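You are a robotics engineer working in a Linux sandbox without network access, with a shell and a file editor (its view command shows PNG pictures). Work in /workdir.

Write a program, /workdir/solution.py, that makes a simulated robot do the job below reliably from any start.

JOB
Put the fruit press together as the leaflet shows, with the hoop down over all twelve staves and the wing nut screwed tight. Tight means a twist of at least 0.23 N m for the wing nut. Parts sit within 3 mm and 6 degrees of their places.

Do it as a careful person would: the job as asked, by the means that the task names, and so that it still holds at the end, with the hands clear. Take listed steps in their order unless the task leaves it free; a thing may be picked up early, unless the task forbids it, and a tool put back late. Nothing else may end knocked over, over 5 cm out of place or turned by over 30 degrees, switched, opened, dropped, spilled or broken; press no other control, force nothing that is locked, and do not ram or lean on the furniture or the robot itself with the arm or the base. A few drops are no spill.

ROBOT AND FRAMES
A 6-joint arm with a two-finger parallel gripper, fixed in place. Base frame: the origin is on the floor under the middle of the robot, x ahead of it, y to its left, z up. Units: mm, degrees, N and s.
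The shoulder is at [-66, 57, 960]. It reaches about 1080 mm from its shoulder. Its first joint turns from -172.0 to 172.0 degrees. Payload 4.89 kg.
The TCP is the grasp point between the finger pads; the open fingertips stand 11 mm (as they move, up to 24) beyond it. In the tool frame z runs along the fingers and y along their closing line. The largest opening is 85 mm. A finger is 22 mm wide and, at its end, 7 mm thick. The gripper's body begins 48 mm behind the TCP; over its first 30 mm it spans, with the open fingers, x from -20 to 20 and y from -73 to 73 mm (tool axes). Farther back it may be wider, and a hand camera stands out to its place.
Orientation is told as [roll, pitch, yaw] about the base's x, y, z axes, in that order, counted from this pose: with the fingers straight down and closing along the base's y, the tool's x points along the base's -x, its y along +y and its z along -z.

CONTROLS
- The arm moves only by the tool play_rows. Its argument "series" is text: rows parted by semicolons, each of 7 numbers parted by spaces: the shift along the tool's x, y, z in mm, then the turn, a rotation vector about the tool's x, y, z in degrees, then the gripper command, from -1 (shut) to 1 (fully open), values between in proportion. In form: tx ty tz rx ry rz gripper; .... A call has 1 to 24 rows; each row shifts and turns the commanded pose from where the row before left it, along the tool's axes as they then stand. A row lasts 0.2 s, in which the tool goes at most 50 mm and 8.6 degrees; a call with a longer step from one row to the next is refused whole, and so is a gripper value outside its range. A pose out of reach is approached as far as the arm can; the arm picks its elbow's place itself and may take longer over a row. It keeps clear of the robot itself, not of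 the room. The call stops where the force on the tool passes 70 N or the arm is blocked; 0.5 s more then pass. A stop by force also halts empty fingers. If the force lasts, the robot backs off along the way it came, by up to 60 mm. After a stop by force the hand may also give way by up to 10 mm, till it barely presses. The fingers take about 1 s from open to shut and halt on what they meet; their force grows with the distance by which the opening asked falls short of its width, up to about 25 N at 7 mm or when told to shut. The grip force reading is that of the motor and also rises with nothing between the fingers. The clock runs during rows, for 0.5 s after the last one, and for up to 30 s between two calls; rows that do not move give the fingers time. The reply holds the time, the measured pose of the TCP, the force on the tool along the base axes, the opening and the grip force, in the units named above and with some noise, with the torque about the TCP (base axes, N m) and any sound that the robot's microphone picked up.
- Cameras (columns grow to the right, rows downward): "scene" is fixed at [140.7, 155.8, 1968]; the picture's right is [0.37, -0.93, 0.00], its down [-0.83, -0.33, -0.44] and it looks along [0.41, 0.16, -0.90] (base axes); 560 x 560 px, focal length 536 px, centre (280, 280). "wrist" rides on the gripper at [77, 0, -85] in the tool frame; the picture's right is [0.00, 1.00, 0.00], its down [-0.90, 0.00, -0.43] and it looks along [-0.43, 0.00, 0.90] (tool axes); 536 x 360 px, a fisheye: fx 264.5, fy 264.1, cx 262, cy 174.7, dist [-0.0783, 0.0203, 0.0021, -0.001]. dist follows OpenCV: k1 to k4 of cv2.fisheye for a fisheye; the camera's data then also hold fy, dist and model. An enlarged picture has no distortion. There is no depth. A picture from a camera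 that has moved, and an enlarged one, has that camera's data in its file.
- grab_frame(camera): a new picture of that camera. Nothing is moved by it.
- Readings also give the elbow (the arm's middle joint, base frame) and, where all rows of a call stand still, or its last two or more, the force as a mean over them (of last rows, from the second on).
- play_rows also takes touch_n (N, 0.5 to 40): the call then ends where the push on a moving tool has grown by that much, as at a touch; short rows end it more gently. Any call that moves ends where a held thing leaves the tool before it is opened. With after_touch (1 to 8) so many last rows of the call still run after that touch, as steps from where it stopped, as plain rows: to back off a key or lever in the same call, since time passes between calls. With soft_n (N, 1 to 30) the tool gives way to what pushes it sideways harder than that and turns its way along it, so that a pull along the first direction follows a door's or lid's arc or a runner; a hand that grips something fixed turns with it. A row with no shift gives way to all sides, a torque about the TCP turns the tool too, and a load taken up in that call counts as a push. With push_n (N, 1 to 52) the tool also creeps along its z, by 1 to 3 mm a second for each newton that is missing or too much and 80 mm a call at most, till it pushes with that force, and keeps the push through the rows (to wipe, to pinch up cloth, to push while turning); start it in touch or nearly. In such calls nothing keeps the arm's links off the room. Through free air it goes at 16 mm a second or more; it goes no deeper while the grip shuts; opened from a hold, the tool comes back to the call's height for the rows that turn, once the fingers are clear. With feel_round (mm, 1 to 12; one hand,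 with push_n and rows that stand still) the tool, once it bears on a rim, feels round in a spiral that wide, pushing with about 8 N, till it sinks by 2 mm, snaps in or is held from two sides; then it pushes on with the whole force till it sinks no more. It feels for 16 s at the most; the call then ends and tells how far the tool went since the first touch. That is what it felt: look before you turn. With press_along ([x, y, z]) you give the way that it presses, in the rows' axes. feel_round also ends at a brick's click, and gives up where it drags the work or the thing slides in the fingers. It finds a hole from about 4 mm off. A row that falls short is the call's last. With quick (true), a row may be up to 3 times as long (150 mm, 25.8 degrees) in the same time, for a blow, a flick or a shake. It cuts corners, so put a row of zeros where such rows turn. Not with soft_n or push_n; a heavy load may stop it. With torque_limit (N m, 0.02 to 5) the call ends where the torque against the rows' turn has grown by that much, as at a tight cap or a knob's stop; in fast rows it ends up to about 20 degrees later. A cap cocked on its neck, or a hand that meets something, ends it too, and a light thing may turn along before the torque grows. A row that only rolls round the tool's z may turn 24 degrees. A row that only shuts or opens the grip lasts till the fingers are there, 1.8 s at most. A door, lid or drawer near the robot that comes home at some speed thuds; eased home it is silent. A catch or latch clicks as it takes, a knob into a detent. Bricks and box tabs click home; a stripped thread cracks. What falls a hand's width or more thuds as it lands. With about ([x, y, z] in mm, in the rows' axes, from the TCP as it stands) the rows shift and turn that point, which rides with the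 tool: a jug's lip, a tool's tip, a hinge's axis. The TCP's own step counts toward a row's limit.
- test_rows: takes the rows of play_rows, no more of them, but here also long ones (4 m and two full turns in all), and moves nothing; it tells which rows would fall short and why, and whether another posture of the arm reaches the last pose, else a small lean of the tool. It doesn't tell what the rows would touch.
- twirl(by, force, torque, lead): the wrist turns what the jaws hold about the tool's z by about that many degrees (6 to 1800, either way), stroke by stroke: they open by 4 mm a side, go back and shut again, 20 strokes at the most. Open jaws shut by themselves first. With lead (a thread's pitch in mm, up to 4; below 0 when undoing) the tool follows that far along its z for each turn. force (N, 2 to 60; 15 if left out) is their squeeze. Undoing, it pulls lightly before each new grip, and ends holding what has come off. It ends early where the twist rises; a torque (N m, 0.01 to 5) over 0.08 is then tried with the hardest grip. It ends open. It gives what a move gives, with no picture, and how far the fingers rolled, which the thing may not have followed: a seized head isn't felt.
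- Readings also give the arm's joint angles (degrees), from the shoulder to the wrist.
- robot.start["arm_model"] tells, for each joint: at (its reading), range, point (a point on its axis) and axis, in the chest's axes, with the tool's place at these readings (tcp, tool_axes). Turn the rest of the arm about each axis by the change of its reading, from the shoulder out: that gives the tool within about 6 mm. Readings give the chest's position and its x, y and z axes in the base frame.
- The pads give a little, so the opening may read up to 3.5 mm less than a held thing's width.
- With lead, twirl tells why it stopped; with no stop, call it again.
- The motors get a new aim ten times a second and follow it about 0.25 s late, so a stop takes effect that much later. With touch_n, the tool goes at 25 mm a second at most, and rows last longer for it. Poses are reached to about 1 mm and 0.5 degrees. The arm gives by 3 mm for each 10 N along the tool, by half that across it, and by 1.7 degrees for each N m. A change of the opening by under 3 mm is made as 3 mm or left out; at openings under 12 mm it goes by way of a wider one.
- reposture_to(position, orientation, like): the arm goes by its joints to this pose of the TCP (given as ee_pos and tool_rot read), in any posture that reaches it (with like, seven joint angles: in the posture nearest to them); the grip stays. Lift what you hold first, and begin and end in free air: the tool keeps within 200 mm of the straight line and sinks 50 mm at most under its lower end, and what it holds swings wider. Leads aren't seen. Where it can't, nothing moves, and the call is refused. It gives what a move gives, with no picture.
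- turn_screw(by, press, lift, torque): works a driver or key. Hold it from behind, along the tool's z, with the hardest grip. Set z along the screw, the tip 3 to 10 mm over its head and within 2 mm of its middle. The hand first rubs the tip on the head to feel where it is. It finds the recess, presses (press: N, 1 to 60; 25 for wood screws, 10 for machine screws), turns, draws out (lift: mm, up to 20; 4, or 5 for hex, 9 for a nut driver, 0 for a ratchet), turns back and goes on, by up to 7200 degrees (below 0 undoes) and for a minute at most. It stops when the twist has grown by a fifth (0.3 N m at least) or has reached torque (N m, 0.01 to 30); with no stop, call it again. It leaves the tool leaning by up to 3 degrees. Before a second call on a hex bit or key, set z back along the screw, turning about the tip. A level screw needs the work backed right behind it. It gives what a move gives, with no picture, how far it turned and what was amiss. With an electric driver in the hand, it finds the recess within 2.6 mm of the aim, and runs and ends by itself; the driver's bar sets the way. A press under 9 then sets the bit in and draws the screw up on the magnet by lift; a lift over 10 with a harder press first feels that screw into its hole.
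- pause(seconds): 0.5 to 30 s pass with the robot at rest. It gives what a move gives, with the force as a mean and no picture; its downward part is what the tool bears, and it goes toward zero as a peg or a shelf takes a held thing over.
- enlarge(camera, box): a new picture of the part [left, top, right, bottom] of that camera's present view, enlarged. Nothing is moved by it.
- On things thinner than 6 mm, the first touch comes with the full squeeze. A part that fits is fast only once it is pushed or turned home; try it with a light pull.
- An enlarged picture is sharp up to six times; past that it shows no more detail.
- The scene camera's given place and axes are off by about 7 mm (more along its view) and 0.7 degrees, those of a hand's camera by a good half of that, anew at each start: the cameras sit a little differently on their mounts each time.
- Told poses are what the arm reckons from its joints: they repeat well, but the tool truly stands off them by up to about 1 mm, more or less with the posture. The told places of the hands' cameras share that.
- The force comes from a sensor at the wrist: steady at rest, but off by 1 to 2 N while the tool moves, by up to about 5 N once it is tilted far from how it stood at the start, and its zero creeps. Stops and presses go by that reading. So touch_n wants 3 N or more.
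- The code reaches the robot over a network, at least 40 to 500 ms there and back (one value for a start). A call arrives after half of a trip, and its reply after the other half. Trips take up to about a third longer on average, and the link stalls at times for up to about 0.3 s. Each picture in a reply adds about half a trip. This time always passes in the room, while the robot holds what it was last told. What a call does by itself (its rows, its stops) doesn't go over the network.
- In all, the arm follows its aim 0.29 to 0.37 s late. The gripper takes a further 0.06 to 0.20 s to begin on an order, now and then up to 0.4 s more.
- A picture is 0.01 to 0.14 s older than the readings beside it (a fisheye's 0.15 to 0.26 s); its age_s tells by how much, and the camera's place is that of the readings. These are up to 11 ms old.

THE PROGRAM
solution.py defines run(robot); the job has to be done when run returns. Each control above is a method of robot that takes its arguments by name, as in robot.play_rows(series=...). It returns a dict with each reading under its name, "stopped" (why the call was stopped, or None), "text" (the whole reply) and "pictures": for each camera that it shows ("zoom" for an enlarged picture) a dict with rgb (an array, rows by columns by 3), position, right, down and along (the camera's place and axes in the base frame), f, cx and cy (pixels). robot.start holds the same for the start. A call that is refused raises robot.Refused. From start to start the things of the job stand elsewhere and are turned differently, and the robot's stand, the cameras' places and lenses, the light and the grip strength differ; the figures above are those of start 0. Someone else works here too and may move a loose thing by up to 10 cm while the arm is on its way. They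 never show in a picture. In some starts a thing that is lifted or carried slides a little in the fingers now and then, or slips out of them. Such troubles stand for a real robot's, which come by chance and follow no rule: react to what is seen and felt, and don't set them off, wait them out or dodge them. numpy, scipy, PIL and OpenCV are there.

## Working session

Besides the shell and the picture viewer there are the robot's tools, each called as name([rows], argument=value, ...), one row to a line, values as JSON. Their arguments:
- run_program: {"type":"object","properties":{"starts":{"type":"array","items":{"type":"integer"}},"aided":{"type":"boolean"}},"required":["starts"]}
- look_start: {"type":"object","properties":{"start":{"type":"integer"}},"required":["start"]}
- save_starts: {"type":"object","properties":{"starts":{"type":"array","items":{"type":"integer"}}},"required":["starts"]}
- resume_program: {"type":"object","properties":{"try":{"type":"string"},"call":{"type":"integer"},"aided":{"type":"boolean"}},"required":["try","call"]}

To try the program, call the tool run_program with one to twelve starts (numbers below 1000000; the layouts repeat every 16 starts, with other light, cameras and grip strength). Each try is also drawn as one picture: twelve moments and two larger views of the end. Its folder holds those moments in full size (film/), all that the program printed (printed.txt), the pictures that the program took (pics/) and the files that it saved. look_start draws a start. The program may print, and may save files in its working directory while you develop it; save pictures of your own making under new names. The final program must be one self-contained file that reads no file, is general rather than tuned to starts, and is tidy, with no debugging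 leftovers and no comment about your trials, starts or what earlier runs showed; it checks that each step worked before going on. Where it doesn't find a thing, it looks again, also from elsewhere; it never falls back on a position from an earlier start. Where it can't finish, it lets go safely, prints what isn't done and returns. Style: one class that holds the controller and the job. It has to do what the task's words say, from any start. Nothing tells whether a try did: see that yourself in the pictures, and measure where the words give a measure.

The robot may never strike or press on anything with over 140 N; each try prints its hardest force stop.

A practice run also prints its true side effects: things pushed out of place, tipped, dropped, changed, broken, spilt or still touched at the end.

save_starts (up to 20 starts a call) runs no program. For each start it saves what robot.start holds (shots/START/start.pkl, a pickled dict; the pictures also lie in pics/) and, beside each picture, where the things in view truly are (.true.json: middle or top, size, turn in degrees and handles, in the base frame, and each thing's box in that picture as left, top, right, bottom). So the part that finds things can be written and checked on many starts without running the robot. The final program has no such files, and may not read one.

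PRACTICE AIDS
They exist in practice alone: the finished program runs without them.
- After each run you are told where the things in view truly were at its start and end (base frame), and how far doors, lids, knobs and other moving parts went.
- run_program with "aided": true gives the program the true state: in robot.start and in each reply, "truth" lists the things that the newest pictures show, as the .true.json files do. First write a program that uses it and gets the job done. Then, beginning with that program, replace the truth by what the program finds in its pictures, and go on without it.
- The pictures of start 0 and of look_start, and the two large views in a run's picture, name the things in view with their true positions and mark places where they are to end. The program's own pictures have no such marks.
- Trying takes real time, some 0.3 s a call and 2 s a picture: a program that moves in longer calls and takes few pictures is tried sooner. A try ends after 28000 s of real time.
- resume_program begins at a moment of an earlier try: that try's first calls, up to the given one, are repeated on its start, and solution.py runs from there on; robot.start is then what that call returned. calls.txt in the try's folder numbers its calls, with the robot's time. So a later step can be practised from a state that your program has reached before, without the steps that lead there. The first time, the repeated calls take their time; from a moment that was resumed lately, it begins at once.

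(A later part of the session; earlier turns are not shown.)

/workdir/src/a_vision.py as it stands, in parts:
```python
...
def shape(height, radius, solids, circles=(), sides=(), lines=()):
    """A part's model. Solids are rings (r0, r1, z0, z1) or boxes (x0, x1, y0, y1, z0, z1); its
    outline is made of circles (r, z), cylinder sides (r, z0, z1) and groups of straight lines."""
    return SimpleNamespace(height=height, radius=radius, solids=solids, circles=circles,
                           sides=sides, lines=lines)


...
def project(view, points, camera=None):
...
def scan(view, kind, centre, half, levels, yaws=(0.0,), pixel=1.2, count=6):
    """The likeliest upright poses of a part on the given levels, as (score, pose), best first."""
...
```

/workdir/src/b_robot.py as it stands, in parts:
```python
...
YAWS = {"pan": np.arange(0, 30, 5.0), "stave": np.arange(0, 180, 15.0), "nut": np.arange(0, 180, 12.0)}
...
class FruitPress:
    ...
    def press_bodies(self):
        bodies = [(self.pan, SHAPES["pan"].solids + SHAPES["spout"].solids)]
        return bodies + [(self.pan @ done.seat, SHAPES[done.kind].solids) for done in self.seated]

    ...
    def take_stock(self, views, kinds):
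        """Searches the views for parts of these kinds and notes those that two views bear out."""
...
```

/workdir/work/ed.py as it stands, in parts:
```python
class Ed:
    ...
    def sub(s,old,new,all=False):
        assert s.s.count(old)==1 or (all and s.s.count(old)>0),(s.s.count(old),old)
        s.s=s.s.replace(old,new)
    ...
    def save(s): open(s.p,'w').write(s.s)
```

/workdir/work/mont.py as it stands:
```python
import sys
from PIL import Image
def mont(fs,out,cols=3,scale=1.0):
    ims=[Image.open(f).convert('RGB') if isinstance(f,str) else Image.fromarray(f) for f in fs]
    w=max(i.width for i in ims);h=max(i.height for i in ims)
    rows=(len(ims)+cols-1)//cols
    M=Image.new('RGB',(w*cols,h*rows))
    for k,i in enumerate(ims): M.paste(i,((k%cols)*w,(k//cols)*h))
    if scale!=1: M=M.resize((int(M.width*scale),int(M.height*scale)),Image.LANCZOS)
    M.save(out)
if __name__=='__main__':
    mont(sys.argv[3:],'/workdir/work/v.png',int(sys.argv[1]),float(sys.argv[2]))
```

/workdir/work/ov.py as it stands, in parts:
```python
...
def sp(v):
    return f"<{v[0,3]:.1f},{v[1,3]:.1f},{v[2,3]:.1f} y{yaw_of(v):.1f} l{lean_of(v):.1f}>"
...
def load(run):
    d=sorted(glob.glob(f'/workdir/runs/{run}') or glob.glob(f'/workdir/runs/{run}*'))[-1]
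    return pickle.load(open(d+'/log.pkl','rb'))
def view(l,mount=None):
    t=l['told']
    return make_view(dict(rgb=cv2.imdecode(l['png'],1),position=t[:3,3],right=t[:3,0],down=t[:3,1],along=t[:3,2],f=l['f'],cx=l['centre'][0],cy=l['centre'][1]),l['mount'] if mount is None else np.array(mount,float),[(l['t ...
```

```bash
cd /workdir && sed -n 400,800p src/b_robot.py
```

```text
    # ---------------------------------------------------------------------- the loose parts

    def refit(self, views, kind, pose, others):
        """The support and pose of a part near this pose: on the table, on a board or, if it is
        small, leaning on a board's edge."""
        twist = 4 if kind in YAWS else 0
        flat = [upright([*pose[:2, 3], self.level + rise], yaw_of(pose)) for rise in (0, BOARD, BOARD / 2)]
        options = [refine(views, kind, start, [2.5, 2.5, 0.4, 0, 0, twist], others, tries=1) for start in flat[:2]]
        score, found = max(options, key=lambda option: option[0])
        leans = lean_of(pose) > 3
        if kind in SMALL and (leans or score < 0.7):
            rival, leaning = refine(views, kind, pose if leans else flat[2], [2, 2, 2, 8, 8, twist],
                                    others, np.array([0, 0, SHAPES[kind].height]))
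            if lean_of(leaning) > 5 and rival > score + (0.06 if len(views) > 1 or not leans else -0.2):
                return rival, leaning
        return score, found

    def take_stock(self, views, kinds):
        """Searches the views for parts of these kinds and notes those that two views bear out."""
        press, found = self.press_bodies(), []
        for kind in kinds:
            guesses = [guess for view in views for guess in scan(
                view, kind, view.spot, view.half, self.level + np.array([0, BOARD]), YAWS.get(kind, (0.0,)),
                count=24 if kind == "stave" else 6)]
            tried = []
            for score, pose in sorted(guesses, key=lambda guess: -guess[0]):
                showing = [view for view in views if len(outline(view, kind, pose, press)[0]) > 15
                           and np.linalg.norm(view.spot[:2] - pose[:2, 3]) < 1.2 * view.half]
                if score > 0.38 and len(showing) > 1 and apart(pose, self.pan) > 100 and all(
                        apart(pose, other) > 5 for other in tried) and all(
                        part.score < 0.55 or not overlap(part, kind, pose) for part in found + self.loose):
                    tried.append(pose)
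                    score, pose = self.refit(showing, kind, pose, press)
                    found.append(SimpleNamespace(kind=kind, pose=pose, score=score, balked=[]))
        for part in sorted(found, key=lambda part: -part.score):
            wanted = sum(step.kind == part.kind for step in self.steps[len(self.seated):])
            known = sum(other.kind == part.kind for other in self.loose)
            if part.score > LIKELY and known < wanted and not any(
                    overlap(other, part.kind, part.pose) for other in self.loose):
                self.loose.append(part)

    def survey(self, kinds, forward=0, swing=0):
        """Sweeps the table to both sides of the pan."""
        spots = [self.pan[:3, 3] + [forward - 20, side, 0] for side in np.arange(-440, 500, 155)]
        if self.tool[1, 3] > self.pan[1, 3]:
            spots.reverse()
        self.take_stock([self.view_of(spot, 240, 400, 5, swing) for spot in spots], kinds)

    def review(self, part):
        """Looks at a part and at its neighbours and notes what has moved. Returns the view, or
        None if the part is not where it was."""
        spot = carry(part.pose, [0, 0, SHAPES[part.kind].height / 2])
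        view = self.view_of(spot, 110 if part.kind == "stave" else 190, 330)
        missing = []
        for other in self.loose:
            if other is part or (other.kind != "stave" and apart(other.pose, part.pose) < view.half):
                score, pose = self.refit([view], other.kind, other.pose, self.bodies(other))
                if score > LIKELY:
                    other.pose = pose
                else:
                    missing.append(other)
        if apart(self.pan, part.pose) < view.half + 40 and not self.track_pan(view):
            self.refind_pan()
        if missing:
            self.loose = [other for other in self.loose if all(other is not gone for gone in missing)]
            views = [self.view_of(spot, 230, 400, 5, swing) for swing in (-50, 50)]
            self.take_stock(views, dict.fromkeys(gone.kind for gone in missing))
        return None if any(part is gone for gone in missing) else view

    def find(self, kind):
        """The nearest loose part of this kind, with a fresh view of it."""
        sweeps = [(0, 0), (110, 40), (-110, -40), (60, -60)]
        for _ in range(20):
            parts = [part for part in self.loose if part.kind == kind]
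            if parts:
                part = min(parts, key=lambda part: polar(self.arm, part.pose[:3, 3])[0])
                view = self.review(part)
                if view:
                    return part, view
            elif sweeps:
                self.survey([kind], *sweeps.pop(0))
        raise Stuck(f"no {kind} was found")

    def note_surroundings(self):
        """Notes the staves' rack, the leaflet behind it and the pan, and the table's edge before it."""
        staves = [part.pose for part in self.loose if part.kind == "stave"]
        self.rack = [pose for pose in staves if sum(apart(pose, other) < 66 for other in staves) > 2]
        if len(self.rack) > 8:
            x, y = (np.sort([pose[axis, 3] for pose in self.rack]) for axis in (0, 1))
            self.leaflet = [wall(x[-2] + 60, y[1] - 238, self.level, 202, 310)]
            keep_shoulder_off(self.arm, x[1] - 112)

    # ------------------------------------------------------------------------------ picking

    def room(self, tool, opening, bodies):
        """How far the hand and the wrist stay from the bodies; None if the arm does not reach."""
        angles = posture(self.arm, tool)
        if angles is None:
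            return None
        bodies = [body for body in bodies if apart(body[0], tool) < 380] + self.leaflet
        hand = carry(tool, hand_skin(opening))
        return min(distance(bodies, hand).min(), distance(bodies, wrist_points(self.arm, angles)).min() - 58,
                   np.inf if hand[:, 2].min() > self.level else hand[:, 2].min() - self.level)

    def awkwardness(self, tool, opening, bodies, lift):
        """Small for a pose with room around it in which the hand comes from the robot's side."""
        room = self.room(tool, opening, bodies)
        if room is None or posture(self.arm, shifted(tool, [0, 0, lift])) is None:
            return np.inf
        return 1000 * (room < 0) + 3 * max(0, 18 - room) + 0.1 * (180 - lean_of(tool)) \
            + 0.06 * abs(wrap(yaw_of(tool) - 0.7 * polar(self.arm, tool[:3, 3])[1]))

    def obstacles(self, part):
        """What the hand has to keep off when it takes this part."""
        x, y, z = part.pose[:3, 3]
        behind = wall(max(self.leaflet[0][0][0, 3], x + SHAPES[part.kind].radius + 8), y, self.level, 2000)
        rack = [RACK_RAILS] + [RACK_BOARD] * int(z < self.level + 2)
        return self.bodies(part) + [behind] + [(pose, rack) for pose in self.rack if part.kind != "stave"]

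    def approach(self, part, how):
        """Goes over the part, set for the best grip that the arm can take; yaws that have failed
        on the part are avoided. Returns that grip's yaw and tilt, or None."""
        bodies = self.obstacles(part)
        options = sorted(
            (self.awkwardness(hold(part.pose, how, yaw, tilt), how.opening, bodies, 45)
             + 100 * sum(abs(wrap(yaw_of(part.pose) + yaw - failed, 180)) < 25 for failed in part.balked), yaw, tilt)
            for yaw in how.yaws for tilt in how.tilts)
        goals = [hold(part.pose, how, yaw, tilt) for cost, yaw, tilt in options if cost < np.inf]
        self.opening = how.opening
        chosen = self.travel([shifted(goal, [0, 0, SHAPES[part.kind].height - how.height + 25]), goal]
                             for goal in goals)
        return None if chosen is None else options[chosen][1:]

    def grasp(self, part, how, yaw, tilt):
        """Comes down on the part from above, grips and lifts it; tells whether it is in the hand."""
        goal, above = hold(part.pose, how, yaw, tilt), [0, 0, SHAPES[part.kind].height - how.height + 12]
        self.go(shifted(goal, above))
        if not self.go(goal, touch_n=5) and self.tool[2, 3] < goal[2, 3] + 4:
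            self.go(shifted(self.aim, [0, 0, 2]))
        if self.tool[2, 3] < goal[2, 3] + 6.5:
            self.set_jaws(0)
            if abs(self.width - how.width + 1) < 3.5:
                self.loose = [other for other in self.loose if other is not part]
                taken = inverse(self.tool) @ part.pose
                self.held = SimpleNamespace(kind=part.kind, pose=taken, taken=taken, width=self.width, part=part)
                self.go(shifted(self.aim, [0, 0, 35]), stride=12)
                return True
            self.set_jaws(how.opening)
        part.balked.append(yaw_of(goal))
        self.go(shifted(self.aim, above))
        return False

    def pick(self, step):
        """Takes up a loose part for this step; tells whether it is in the hand."""
        how, model = step.how, SHAPES[step.kind]
        part, first_view = self.find(step.kind)
        angles = self.approach(part, how)
        if angles is None:
            return False
        view = self.look(carry(part.pose, [0, 0, model.height / 2]), max(model.radius, model.height / 2) + 20)
        _, pose = self.refit([first_view, view], step.kind, part.pose, self.bodies(part))
        if support([view], step.kind, pose, self.bodies(part)) < LIKELY:
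            return False
        change = np.linalg.norm(turn_vector(part.pose[:3, :3].T @ pose[:3, :3]))
        part.pose = pose
        return change < 12 and self.grasp(part, how, *angles)

    def put_back(self):
        """Sets the held part down where it was taken from."""
        part, width = self.held.part, self.held.width
        goal = part.pose @ inverse(self.held.pose)
        self.travel([[shifted(goal, [0, 0, 45])]])
        self.go(shifted(self.aim, [0, 0, self.level - 5 - (self.aim @ self.held.pose)[2, 3]]), touch_n=5)
        self.release(width)
        self.loose.append(part)

    # ------------------------------------------------------------------------------ placing

    def over_seat(self, step, yaw, z):
        """The tool's pose that holds the part upright over its seat, with its underside at z."""
        return self.pan @ upright([*step.seat[:2, 3], z], yaw) @ inverse(self.held.pose)

    def bring(self, step):
        """Takes the held part over its seat, turned so that the hand has most room. Returns the
        part's yaw on the pan, or None."""
        bodies, seat = self.bodies()[len(self.seated) + 1:], step.seat[2, 3]
        yaws = yaw_of(step.seat) + np.array([0, 180]) if step.kind == "stave" else np.arange(0, 360, 15)
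        yaws = sorted(yaws, key=lambda yaw: self.awkwardness(
            self.over_seat(step, yaw, seat), step.how.opening, bodies, step.entry - seat + 20))
        chosen = self.travel([self.over_seat(step, yaw, z) for z in (SPINDLE_TOP + 25, seat - 15)] for yaw in yaws)
        return None if chosen is None else yaws[chosen]

    def measure_held(self, slide_only=False):
        """Measures how the part lies in the fingers; tells whether it was seen."""
        kind, pose = self.held.kind, self.tool @ (self.held.pose if slide_only else self.held.taken)
        height = SHAPES[kind].height
        view = self.look(carry(pose, [0, 0, height / 2 - 5]), max(SHAPES[kind].radius, height / 2) + 20)
        spread = {"stave": [1.2, 0.7, 2, 0.5, 0.6, 0.5], "hoop": [1.5, 1, 2, 2, 2, 0],
                  "nut": [1.5, 0.7, 2, 1, 2, 3]}.get(kind, [1.5, 0.7, 2, 0.7, 2, 0])
        spread = [0.5, 0.5, 2, 0, 0, 0] if slide_only else spread
        pivot = carry(inverse(pose) @ self.tool, [0, 0, 15])
        score, pose = max((refine([view], kind, shifted(pose, [0, 0, -slide]), spread, self.press_bodies(), pivot)
                           for slide in range(0, 29 if height > 50 else 15, 7)), key=lambda option: option[0])
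        if score > LIKELY:
            self.held.pose = inverse(self.tool) @ pose
        return score > LIKELY

    def measure_pan(self, step):
        """Measures the pan from where the hand stands; tells whether it was where it had been."""
        return self.track_pan(self.look(carry(self.pan, [*step.seat[:2, 3] / 2, SOCKET_TOP]), 110))

    def gap(self, step):
        """How far the held part's underside stands over its seat."""
        return (inverse(self.pan @ step.seat) @ self.tool @ self.held.pose)[2, 3]

    def lower(self, step, yaw):
        """Lowers the held part by touch, trying a little aside where it catches at the entry.
        Tells whether it went in."""
        depth = step.entry - step.seat[2, 3]
        self.go(self.over_seat(step, yaw, SPINDLE_TOP + 14))
        for probe in ((0, 0), (3, 0), (-3, 0), (0, 2.5), (0, -2.5)):
            aside = (self.pan @ upright([0, 0, 0], yaw))[:3, :2] @ probe
            if any(probe):
                self.go(shifted(self.aim, [0, 0, 4]),
                        shifted(self.over_seat(step, yaw, step.seat[2, 3] + self.gap(step) + 4), aside))
            self.go(shifted(self.over_seat(step, yaw, step.seat[2, 3] - 15), aside), touch_n=6)
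            if self.gap(step) > 4 and not any(probe):
                self.measure_held(slide_only=True)
            if self.gap(step) < depth - 7 or step.kind == "nut":
                break
        else:
            return False
        if self.gap(step) > 2.5 and step.kind != "nut":
            self.go(shifted(self.aim, [0, 0, -self.gap(step) - 10]), touch_n=12)
        return True

    def place(self, step):
        """Sets the held part on its seat; tells whether it got there."""
        for _ in range(4):
            yaw = self.bring(step)
            if yaw is None:
                continue
            self.measure_held()
            if not self.measure_pan(step):
                self.refind_pan()
            elif self.lower(step, yaw):
                return True
        return False

    def release(self, width):
        self.held = None
        self.set_jaws(width + 10)
        self.go(shifted(self.aim, [0, 0, 25]), stride=12)

    def locate(self, step):
        """Looks at the press; returns the pose of the step's part on or over its seat, or None."""
        tipping = {"stave": 1.0, "hoop": 2.0}.get(step.kind, 0)
        yaws = range(0, 180, 20) if step.kind == "nut" else [0]
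        for swing in (0, 70, -70):
            view = self.view_of(carry(self.pan, [0, 0, 100]), 125, 300, 20, swing)
            if not self.track_pan(view):
                view = self.refind_pan()
            others = self.press_bodies()[:len(self.seated)]
            score, pose = max((refine([view], step.kind, self.pan @ step.seat @ upright([0, 0, rise], yaw),
                                      [0.5, 0.5, 3, tipping, tipping, 4 * (len(yaws) > 1)], others)
                               for rise in (0, 12) for yaw in yaws), key=lambda option: option[0])
            if score > SEEN:
                return pose
        return None

    def retake(self, step, pose):
        """Takes hold of a part that has stuck over its seat; tells whether it is in the hand."""
        part = SimpleNamespace(kind=step.kind, pose=pose, score=1.0, balked=[])
        angles = self.approach(part, step.how)
        return angles is not None and self.grasp(part, step.how, *angles)

    def rise(self, step, pose):
        """How far a part with this pose stands over the step's seat."""
        return pose[2, 3] - (self.pan @ step.seat)[2, 3]

    def fit_in(self, step):
        """Brings a part to the step's seat and checks that it is there; the nut only to the thread."""
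        stuck_high = None
        for _ in range(8):
            try:
                if not (self.retake(step, stuck_high) if stuck_high is not None else self.pick(step)):
                    stuck_high = None
                    continue
                if not self.place(step):
                    self.put_back()
                    continue
                self.release(step.how.width)
            except Slipped:
                self.opening = step.how.opening
            self.seated.append(step)
            stuck_high = self.locate(step)
            if stuck_high is not None and (step.kind == "nut" or self.rise(step, stuck_high) < 4):
                return stuck_high
            self.seated.pop()
        raise Stuck(f"the {step.name} could not be seated")

    # ----------------------------------------------------------------------------- the nut

    def roll(self, angle, stride, goal=None, **options):
        """Rolls the hand about its own axis, clockwise from above if positive, on its way to goal."""
        count = int(np.ceil(abs(angle) / stride))
        places = np.linspace(self.aim[:3, 3], (self.aim if goal is None else goal)[:3, 3], count + 1)
        return self.play([frame(places[i], self.aim[:3, :3] @ turn([0, 0, angle * i / count]))
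                          for i in range(1, count + 1)], **options)

    def spin(self, start, first_turn):
        """Turns the gripped nut on by half turns; tells whether it has met resistance."""
        for angle in [first_turn] + [180] * 7:
            if not self.roll(angle, 20, shifted(start, [0, 0, -2]), torque_limit=0.12):
                return True
            self.set_jaws(80)
            self.aim = frame(self.tool[:3, 3], self.aim[:3, :3])
            self.roll(-180, 23, start)
            self.set_jaws(0)
        return False

    def twist(self, idle, span):
        """Turns the gripped nut slowly on, the fingers coming to bear on its wings; tells whether
        it got tight within this span."""
        while span > 0:
            lack = TIGHT - (self.moment[2] - idle)
            if lack < 0:
                return True
            angle = np.clip(1.5 + lack / 0.08, 2, 6)
            self.roll(angle, 2)
            span -= angle
        return False

    def tighten(self, step, nut):
        """Screws the nut down and twists it tight."""
        last_yaw = polar(self.arm, nut[:3, 3])[1] - 75
        snug = False
        for _ in range(10):
            down = self.rise(step, nut) < 4
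            first_turn = (yaw_of(nut) - last_yaw) % 180
            start = hold(upright([*self.pan[:2, 3], self.level + step.seat[2, 3] + 4]),
                         step.how, last_yaw + first_turn, 0)
            self.opening = step.how.opening
            if self.travel([[shifted(start, [0, 0, 45])]]) is None:
                continue
            self.go(start, touch_n=5)
            idle = self.moment[2]
            self.set_jaws(0)
            tight = False
            if snug and down:
                tight = self.twist(idle, first_turn + 90)
            elif snug:
                self.roll(first_turn - 210, 20, torque_limit=0.3)
                snug = False
            else:
                snug = self.spin(start, first_turn + 1)
            self.release(step.how.opening)
            nut = self.locate(step)
            if nut is None:
                raise Stuck("the wing nut is no longer to be seen on the spindle")
            if tight and self.rise(step, nut) < 4:
                return
        raise Stuck("the wing nut did not get tight")

    # ----------------------------------------------------------------------------- the job

    def withdraw(self):
        """Puts down what is still held, and takes the open hand up and clear of the press."""
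        with suppress(Slipped, self.robot.Refused):
            if self.held:
                self.put_back()
        self.held, self.opening = None, max(self.width, self.opening)
        self.go(shifted(self.overhead(self.aim), [0, 0, 30]))

    def assemble(self):
        try:
            if self.pan is None:
                self.find_pan()
                self.survey(dict.fromkeys(step.kind for step in self.steps))
                self.note_surroundings()
            for step in self.steps[len(self.seated):]:
                pose = self.fit_in(step)
            self.tighten(self.steps[-1], pose)
            print("The press is assembled and its wing nut is tight.")
        except (Stuck, self.robot.Refused) as trouble:
            undone = [step.name for step in self.steps[len(self.seated):]] + ["tightening the wing nut"]
            print(f"Stopped: {trouble}. Not done: {', '.join(undone)}.")
        self.withdraw()


def run(robot):
    FruitPress(robot).assemble()
```

```bash
cd /workdir && cat src/dev.py; cat work/build.py work/ed.py work/sv.py work/ov.py; ls runs
```

```text
# ======================================================================= DEV ONLY
import pickle, time, traceback
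np.set_printoptions(suppress=True, precision=1, linewidth=200)


def short(v):
    if isinstance(v, np.ndarray) and v.shape == (4, 4):
        lean = lean_of(v)
        return f"<{v[0,3]:.1f},{v[1,3]:.1f},{v[2,3]:.1f} y{yaw_of(v):.1f} l{min(lean,180-lean):.1f}>"
    if isinstance(v, SimpleNamespace):
        if hasattr(v, 'rgb'): return f"view{getattr(v,'n','')}"
        if hasattr(v, 'name'): return v.name
        if hasattr(v, 'kind'): return f"{v.kind}{short(v.pose)}" + (f"s{v.score:.2f}" if hasattr(v, 'score') else '')
        return 'ns'
    if isinstance(v, (float, np.floating)): return f"{v:.2f}"
    if isinstance(v, (list, tuple)):
        return '[' + ','.join(short(x) for x in v[:6]) + (',..' if len(v) > 6 else '') + ']'
    return str(v)[:60]


class Spy:
    def __init__(s, robot): s.r = robot; s.start = robot.start; s.Refused = robot.Refused; s.n = 0; s.last = robot.start; s.t = 0
    def __getattr__(s, name):
        def call(**kw):
            s.n += 1
            r = getattr(s.r, name)(**kw); s.last = r; s.t = r.get('time', s.t)
            if any(w in r['text'] for w in ('sound', 'hear', 'thud', 'click', 'crack', 'left the')): print('      TEXT', [l for l in r['text'].split('\n') if any(w in l for w in ('sound', 'hear', 'thud', 'click', 'crack', 'left the'))])
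            if name == 'test_rows' and 'would fall short' in r: print('      SHORT', r['text'][:110])
            if name == 'play_rows' and any(w in r['text'] for w in ('out of reach', 'leant')): print('      REACH', [l[:150] for l in r['text'].split('\n') if 'reach' in l or 'leant' in l])
            if (r.get('stopped') and 'as much as was asked' not in r['stopped']) or name in ('twirl',):
                print(f"      #{s.n} {name} stopped={str(r.get('stopped')).replace('the force on the tool changed by as much as was asked','TOUCH').split('; the commanded pose now')[0]}", {k: v for k, v in r.items() if not k.startswith('stopped') and k not in ('stopped','text','time','ee_pos','tool_rot','force','moment','gripper_width','gripper_force','joint angles','elbow','pictures','chest position','chest axes','truth',"joints allow a turn about the tool's z of")})
            return r
        return call


class Dev(FruitPress):
    def __init__(s, robot):
        s.depth = 0; s.log = []; s.t0 = time.time()
        super().__init__(Spy(robot))
    def play(s, poses, **o):
        ok = super().play(poses, **o)
        e = inverse(s.tool) @ poses[-1]
        if VERBOSE or not ok or o:
            print('  ' * s.depth + f"#{s.robot.n} t{s.robot.t:.0f} play{o if o else ''} n{len(poses)} ok={ok} {short(s.tool)} err{s.tool[:3,3]-poses[-1][:3,3]}{turn_vector(e[:3,:3])} F{s.force} M[{s.moment[0]:.2f} {s.moment[1]:.2f} {s.moment[2]:.2f}] w{s.width}")
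        return ok
    def refit(s, views, kind, pose, others):
        r = super().refit(views, kind, pose, others)
        if len(views) == 2 and not hasattr(views[1], 'spot'): print('  ' * s.depth + f"refit {kind} {short(pose)} -> {short(r[1])} s{r[0]:.2f} near {support(views[1:], kind, r[1], others):.2f} view{views[1].n}")
        return r
    def travel(s, plans):
        r = super().travel(plans)
        if r != 0: print('  ' * s.depth + f'#{s.robot.n} travel = {r}')
        s.j1 = min(getattr(s, 'j1', 99), s.angles[0])
        return r
    def approach(s, part, how):
        r = super().approach(part, how)
        if r: print('  ' * s.depth + f'#{s.robot.n} approach {short(part)} {r} room {s.room(hold(part.pose, how, *r), how.opening, s.obstacles(part)):.1f} {short(s.tool)} q{s.angles}')
        return r
    def look(s, point, radius):
        v = super().look(point, radius); v.n = len(s.log)
        ok, jpg = cv2.imencode('.png', v.rgb)
        s.log.append(dict(png=jpg, told=v.told, f=v.f, centre=v.centre, tool=s.tool, width=s.width, mount=s.mount.copy(), point=point, call=s.robot.n, pan=s.pan, held=s.held and (s.held.kind, s.held.pose), nseated=len(s.seated), loose=[(p.kind, p.pose) for p in s.loose]))
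        return v
    def state(s):
        return {k: v for k, v in s.__dict__.items() if k not in ('robot', 'log', 'lens', 'depth', 't0')}


def traced_method(name):
    inner = getattr(FruitPress, name)
    def method(s, *a, **k):
        if name in CHECKPOINTS:
            pickle.dump(s.state(), open(f'state_{s.robot.n:04d}.pkl', 'wb'))
        if name in HEADS: print('  ' * s.depth + f"#{s.robot.n} t{s.robot.t:.0f} real{time.time()-s.t0:.0f} > {name}({','.join(short(x) for x in a)})")
        s.depth += 1; before = s.held and s.held.pose; n0 = len(LAST)
        try: r = inner(s, *a, **k)
        finally: s.depth -= 1
        print('  ' * s.depth + f"#{s.robot.n} {name}({','.join(short(x) for x in a[:3])}) = {short(r)}" + (f"  pan{short(s.pan)} mount{np.round(s.mount,2).tolist()}" if name == 'calibrate' else '') + (f"  pan{short(s.pan)} s{short(LAST[n0:])}" if name == 'track_pan' else '') + (f" s{short(LAST[n0:])} moved{short(inverse(before) @ s.held.pose)}{turn_vector((inverse(before) @ s.held.pose)[:3,:3])} w{s.width}" if name == 'measure_held' and s.held else '') + (f" gap{s.gap(a[0]):.1f}" if name == 'lower' and s.held else '') + (f" s{max(LAST[-2:] if a[0].kind != 'nut' else LAST[-18:]):.2f} rel{short(inverse(s.pan @ a[0].seat) @ r)}" if name == 'locate' and r is not None else '') + (f" Mz{s.moment[2]:.2f} {short(s.tool)}" if name in ('twist', 'spin') else '') + (f" w{s.width}" if name == 'grasp' else ''))
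        if name == 'take_stock': print('  ' * s.depth + '  loose', ' '.join(short(p) for p in s.loose))
        return r
    return method


LAST = [0]
_refine = refine
def refine(*a, **k):
    r = _refine(*a, **k); LAST.append(r[0])
    return r
VERBOSE = False
CHECKPOINTS = ('fit_in', 'place', 'tighten')
HEADS = ('fit_in', 'pick', 'place', 'tighten', 'find_press', 'take_stock')
QUIET = ('note', 'play', 'go', 'set_jaws', 'within_reach', 'overhead', 'travel', 'look', 'vantages', 'route', 'view_of', 'bodies', 'press_bodies', 'refit', 'room', 'survey', 'seat_of', 'over_seat', 'gap', 'hiding_pan', 'awkwardness', 'measure_pan', 'obstacles', 'approach', 'rise', 'roll', 'assemble', 'note_surroundings')
for _name, _f in list(vars(FruitPress).items()):
    if callable(_f) and not _name.startswith('_') and _name not in QUIET:
        setattr(Dev, _name, traced_method(_name))
RESUME = None
MAIN = lambda d: d.assemble()
#EXTRA#


def run(robot):
    if RESUME is not None:
        st = pickle.loads(RESUME)
        d = Dev.__new__(Dev); d.depth = 0; d.log = []; d.t0 = time.time(); d.__dict__.update(st)
        d.robot = Spy(robot); d.robot.n = RESUME_CALL
        d.lens = make_view(robot.grab_frame(camera='wrist')['pictures']['wrist']); d.robot.n += 1
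        d.steps = leaflet(); d.seated = d.steps[:len(d.seated)]
    else:
        d = Dev(robot)
    try:
        MAIN(d)
    except Exception:
        print(traceback.format_exc())
    finally:
        print('END real', time.time() - d.t0, 'sim', d.robot.t, 'calls', d.robot.n, 'pics', len(d.log), 'min j1', getattr(d, 'j1', None))
        pickle.dump(d.log, open('log.pkl', 'wb'))
"""build.py            -> final solution
   build.py dev [extra.py] [state.pkl] -> dev build"""
import sys,re
s=open('/workdir/src/a_vision.py').read()+open('/workdir/src/b_robot.py').read()
if len(sys.argv)>1:
    extra=''
    for a in sys.argv[2:]:
        if a.endswith('.py'): extra+=open(a).read()+'\n'
        elif a.endswith('.pkl'): extra+=f"RESUME = {open(a,'rb').read()!r}\nRESUME_CALL = {int(re.findall(r'state_(\d+)',a)[0])}\n"
        else: extra+=a+'\n'
    s+=open('/workdir/src/dev.py').read().replace('#EXTRA#',extra)
open('/workdir/solution.py','w').write(s)
compile(s,'solution.py','exec')
class Ed:
    def __init__(s,p='/workdir/src/b_robot.py'): s.p=p; s.s=open(p).read()
    def sub(s,old,new,all=False):
        assert s.s.count(old)==1 or (all and s.s.count(old)>0),(s.s.count(old),old)
        s.s=s.s.replace(old,new)
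    def between(s,a,b,new):
        i=s.s.index(a); j=s.s.index(b,i+1) if b else len(s.s)
        s.s=s.s[:i]+new+s.s[j:]
    def save(s): open(s.p,'w').write(s.s)
"""sv.py RUN COLS SCALE idx... : pictures of a run with what the program believed next"""
from ov import *
L=load(sys.argv[1]); S=leaflet(); ims=[]
for a in sys.argv[4:]:
    i=int(a.rstrip('r')); l=L[i]; v=view(l); n=L[min(i+1,len(L)-1)]; items=[]
    if not a.endswith('r'):
        items=list(n['loose'])
        if n['pan'] is not None: items+=[('pan',n['pan'])]
        if l['held'] and n['held']: items+=[(n['held'][0],l['tool']@n['held'][1])]
    im=overlay(v,items,float(sys.argv[3])); cv2.putText(im,f"{i} #{l['call']}",(5,18),0,.6,(0,0,255),2); ims.append(im)
mont(ims,'/workdir/work/v.png',int(sys.argv[2]))
import sys,pickle,time,glob; sys.path.insert(0,'/workdir/work')
from mont import mont
exec(open('/workdir/src/a_vision.py').read()+open('/workdir/src/b_robot.py').read())
np.set_printoptions(suppress=True,precision=1,linewidth=200)
def sp(v):
    return f"<{v[0,3]:.1f},{v[1,3]:.1f},{v[2,3]:.1f} y{yaw_of(v):.1f} l{lean_of(v):.1f}>"
def overlay(v,items,scale=2,others=()):
    im=cv2.resize(v.rgb,None,fx=scale,fy=scale,interpolation=cv2.INTER_CUBIC).copy()
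    for kind,pose in items:
        pts,d,g=outline(v,kind,pose,others)
        if not len(pts): continue
        px=project(v,carry(pose,pts))
        for (x,y),gg in zip(px,g):
            cv2.circle(im,(int(round((x+.5)*scale-.5)),int(round((y+.5)*scale-.5))),1,[(0,255,0),(0,255,255),(255,0,255),(0,0,255)][gg%4],-1)
    return im
def load(run):
    d=sorted(glob.glob(f'/workdir/runs/{run}') or glob.glob(f'/workdir/runs/{run}*'))[-1]
    return pickle.load(open(d+'/log.pkl','rb'))
def view(l,mount=None):
    t=l['told']
    return make_view(dict(rgb=cv2.imdecode(l['png'],1),position=t[:3,3],right=t[:3,0],down=t[:3,1],along=t[:3,2],f=l['f'],cx=l['centre'][0],cy=l['centre'][1]),l['mount'] if mount is None else np.array(mount,float),[(l['tool'],hand_solids(round(l['width'])))])
002_start11
003_start11
004_start8
005_start8
007_start2
008_start0
008_start1
008_start14
009_start0
010_start0
011_start0
012_start0
013_start0
014_start1
015_start1
016_start1
017_start0
018_start15
018_start5
018_start6
018_start9
019_start15
```

```bash
cd /workdir/work && cat > t15.py <<'EOF'
from ov import *
import sys
for run in sys.argv[1:]:
    L=load(run)
    idx=[i for i,l in enumerate(L) if l['pan'] is not None][:7]
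    pan=L[idx[-1]]['pan']; level=pan[2,3]
    print(run, idx, sp(pan))
    nuts=[p for k,p in L[-1]['loose'] if k=='nut']
    print([sp(n) for n in nuts])
    G=[]
    t=time.time()
    for i in idx:
        v=view(L[i])
        for s,p in scan(v,'nut',L[i]['point'],240,level+np.array([0,10]),YAWS['nut'],count=8):
            G.append((s,i,p))
    G.sort(key=lambda g:-g[0])
    print(time.time()-t)
    for s,i,p in G[:14]: print('  ',round(s,2),i,sp(p))
EOF
python t15.py 019_start15 018_start5 018_start6 018_start9
```

```text
Traceback (most recent call last):
  File "/workdir/work/t15.py", line 6, in <module>
    pan=L[idx[-1]]['pan']; level=pan[2,3]
          ~~~^^^^
IndexError: list index out of range
```

```bash
cd /workdir/work && python t15.py 018_start15 018_start5 018_start6 018_start9; grep -n "loose" ../runs/018_start*/printed.txt | cut -c1-100,700-1200 | head
```

```text
018_start15 [6, 7, 8, 9, 10, 11, 12] <476.5,215.2,899.5 y-179.8 l0.0>
[]
25.713825225830078
   0.5 10 <356.9,545.2,899.5 y108.0 l0.0>
   0.49 10 <359.3,540.4,909.5 y108.0 l0.0>
   0.47 8 <546.5,205.2,899.5 y84.0 l0.0>
   0.45 11 <421.7,555.0,899.5 y96.0 l0.0>
   0.45 8 <542.9,201.6,909.5 y84.0 l0.0>
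   0.44 11 <421.7,553.8,909.5 y96.0 l0.0>
   0.43 10 <481.7,488.8,899.5 y72.0 l0.0>
   0.43 12 <412.1,495.2,909.5 y96.0 l0.0>
   0.42 10 <480.5,485.2,909.5 y72.0 l0.0>
   0.42 8 <413.3,240.0,899.5 y60.0 l0.0>
   0.42 8 <427.7,272.4,899.5 y36.0 l0.0>
   0.42 8 <427.7,266.4,909.5 y36.0 l0.0>
   0.42 8 <413.3,235.2,909.5 y60.0 l0.0>
   0.41 8 <480.5,224.4,899.5 y72.0 l0.0>
018_start5 [6, 7, 8, 9, 10, 11, 12] <404.9,244.7,898.6 y177.9 l0.0>
['<517.3,687.6,898.6 y54.3 l0.0>']
25.74660301208496
   0.62 12 <516.9,687.9,898.6 y60.0 l0.0>
   0.61 12 <512.1,685.5,908.6 y48.0 l0.0>
   0.57 11 <518.1,687.7,898.6 y60.0 l0.0>
   0.55 11 <514.5,682.9,908.6 y60.0 l0.0>
   0.5 10 <309.3,539.9,898.6 y108.0 l0.0>
   0.5 10 <311.7,535.1,908.6 y108.0 l0.0>
   0.48 10 <431.7,595.1,898.6 y72.0 l0.0>
   0.47 10 <430.5,591.5,908.6 y72.0 l0.0>
   0.46 8 <473.7,233.5,898.6 y84.0 l0.0>
   0.46 8 <470.1,228.7,908.6 y84.0 l0.0>
   0.46 12 <309.3,555.9,908.6 y84.0 l0.0>
   0.46 11 <372.9,603.7,898.6 y96.0 l0.0>
   0.45 11 <372.9,602.5,908.6 y96.0 l0.0>
   0.45 12 <308.1,554.7,898.6 y84.0 l0.0>
018_start6 [6, 7, 8, 9, 10, 11, 12] <572.5,342.7,900.3 y93.5 l0.0>
['<634.4,527.7,910.3 y-0.1 l0.0>']
26.14550232887268
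   0.78 11 <634.1,527.7,910.3 y-0.0 l0.0>
   0.75 11 <640.1,527.7,900.3 y-0.0 l0.0>
   0.68 9 <635.3,528.5,910.3 y-0.0 l0.0>
   0.68 9 <637.7,533.3,900.3 y-0.0 l0.0>
   0.63 10 <638.9,529.9,900.3 y-0.0 l0.0>
   0.62 10 <635.3,528.7,910.3 y-0.0 l0.0>
   0.43 8 <522.5,392.7,910.3 y36.0 l0.0>
   0.43 10 <584.9,697.9,900.3 y72.0 l0.0>
   0.43 8 <522.5,397.5,900.3 y36.0 l0.0>
   0.42 8 <643.7,337.5,900.3 y96.0 l0.0>
   0.42 8 <576.5,351.9,900.3 y72.0 l0.0>
   0.41 8 <574.1,348.3,910.3 y72.0 l0.0>
   0.41 10 <582.5,690.7,910.3 y72.0 l0.0>
   0.41 7 <533.3,294.1,910.3 y144.0 l0.0>
018_start9 [6, 7, 8, 9, 10, 11, 12] <556.6,300.1,899.0 y-179.6 l0.0>
['<741.8,577.0,898.9 y89.9 l0.0>']
26.2690486907959
   0.62 11 <740.6,576.3,899.0 y84.0 l0.0>
   0.6 11 <732.2,575.1,909.0 y84.0 l0.0>
   0.59 10 <733.4,572.5,909.0 y84.0 l0.0>
   0.58 10 <739.4,576.1,899.0 y84.0 l0.0>
   0.45 8 <621.8,286.5,909.0 y84.0 l0.0>
   0.44 8 <625.4,291.3,899.0 y84.0 l0.0>
   0.44 8 <560.6,309.3,899.0 y72.0 l0.0>
   0.44 6 <463.4,97.7,899.0 y24.0 l0.0>
   0.43 8 <559.4,305.7,909.0 y72.0 l0.0>
   0.42 8 <507.8,352.5,909.0 y36.0 l0.0>
   0.42 8 <507.8,357.3,899.0 y36.0 l0.0>
   0.42 7 <463.4,95.5,899.0 y156.0 l0.0>
   0.42 7 <464.6,93.1,909.0 y156.0 l0.0>
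   0.41 9 <463.4,88.7,899.0 y156.0 l0.0>
../runs/018_start15/printed.txt:11:  loose hoop<526.5,-124.2,908.6 y-0.0 l0.0>s0.63 block<488.0,3.9,stave<420.3,558.2,899.6 y90.4 l0.0>s0.47 stave<421.3,444.9,909.5 y92.2 l0.0>s0.44 stave<420.4,502.0,909.4 y91.9 l0.0>s0.44
../runs/018_start5/printed.txt:13:  loose hoop<474.4,-74.0,908.7 y-0.0 l0.0>s0.70 washer<268.6,444.2er<317.8,38.7,909.0 y-0.0 l0.0>s0.57 stave<491.8,552.3,908.0 y90.3 l0.0>s0.57 stave<371.5,551.7,908.5 y90.6 l0.0>s0.55 stave<371.1,608.6,908.5 y90.5 l0.0>s0.46
../runs/018_start6/printed.txt:11:  loose block<576.9,167.1,909.9 y-0.0 l0.0>s0.72 hoop<622.7,29.1,9ve<644.5,654.3,909.9 y90.6 l0.0>s0.55 stave<644.5,711.1,910.2 y90.0 l0.0>s0.54 stave<584.4,711.0,910.0 y90.3 l0.0>s0.52 block<601.9,790.3,900.3 y-0.0 l0.0>s0.44
../runs/018_start9/printed.txt:11:  loose hoop<620.0,-19.4,908.6 y-0.0 l0.0>s0.69 washer<609.0,447.6ve<637.8,606.9,908.3 y90.9 l0.0>s0.53 stave<517.8,606.1,908.6 y89.8 l0.0>s0.52 stave<637.1,663.4,908.6 y89.7 l0.0>s0.48 stave<457.7,662.5,908.9 y89.7 l0.0>s0.48
```

```bash
cd /workdir/work && cat > t15b.py <<'EOF'
from ov import *
L=load('018_start15')
ims=[]
for i in (9,10,11,12):
    v=view(L[i]); c=project(v,np.array([620,463,915.]))
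    x,y=int(c[0]),int(c[1]); print(i,c,v.rgb.shape)
    crop=cv2.copyMakeBorder(v.rgb,100,100,100,100,cv2.BORDER_CONSTANT)[y+100-70:y+100+70,x+100-70:x+100+70]
    if crop.shape[:2]==(140,140): ims.append(cv2.resize(crop,None,fx=3,fy=3,interpolation=cv2.INTER_CUBIC))
ims.append(cv2.resize(view(L[11]).rgb,(420,420)))
mont(ims,'/workdir/work/v.png',3)
EOF
python t15b.py
```

```text
9 [348.8 500.3] (536, 536, 3)
10 [213.6 434.9] (536, 536, 3)
11 [108.9 324. ] (536, 536, 3)
12 [ -6.2 175. ] (536, 536, 3)
```

View /workdir/work/v.png

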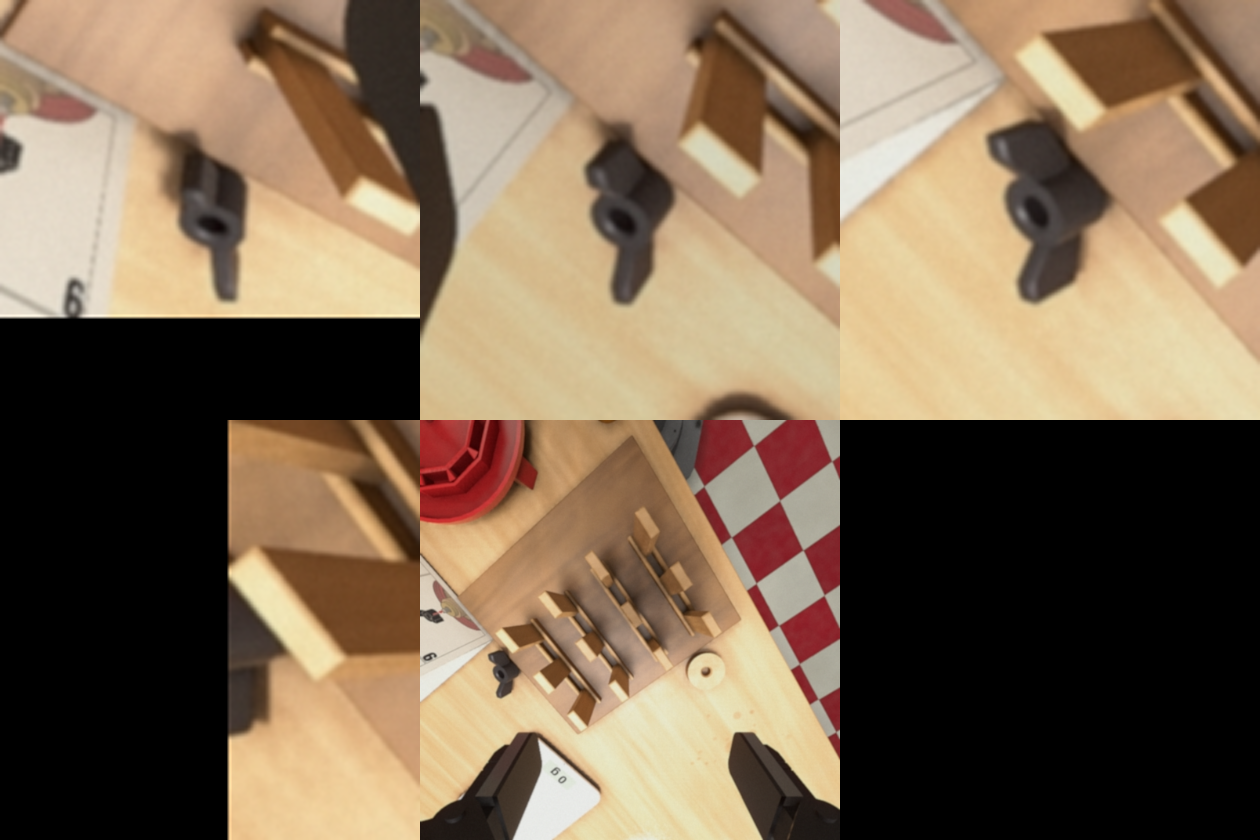

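```bash
cd /workdir/work && cat > e.py <<'EOF'
from ed import Ed
e=Ed()
e.sub('''    def take_stock(self, views, kinds):
        """Searches the views for parts of these kinds and notes those that two views bear out."""
        press, found = self.press_bodies(), []
''','''    def take_stock(self, views, kinds):
        """Searches the views for parts of these kinds and notes those that two views bear out.
        A single kind is searched for more keenly."""
        press, found, keen = self.press_bodies(), [], len(kinds) == 1
''')
e.sub('count=24 if kind == "stave" else 6)]','count=24 if keen or kind == "stave" else 6)]')
e.sub('if score > 0.38 and len(showing) > 1 and','if score > (0.28 if keen else 0.38) and len(tried) < 40 and len(showing) > 1 and')
e.save()
EOF
python e.py && cd .. && python work/build.py dev
```

```text
(no output)
```

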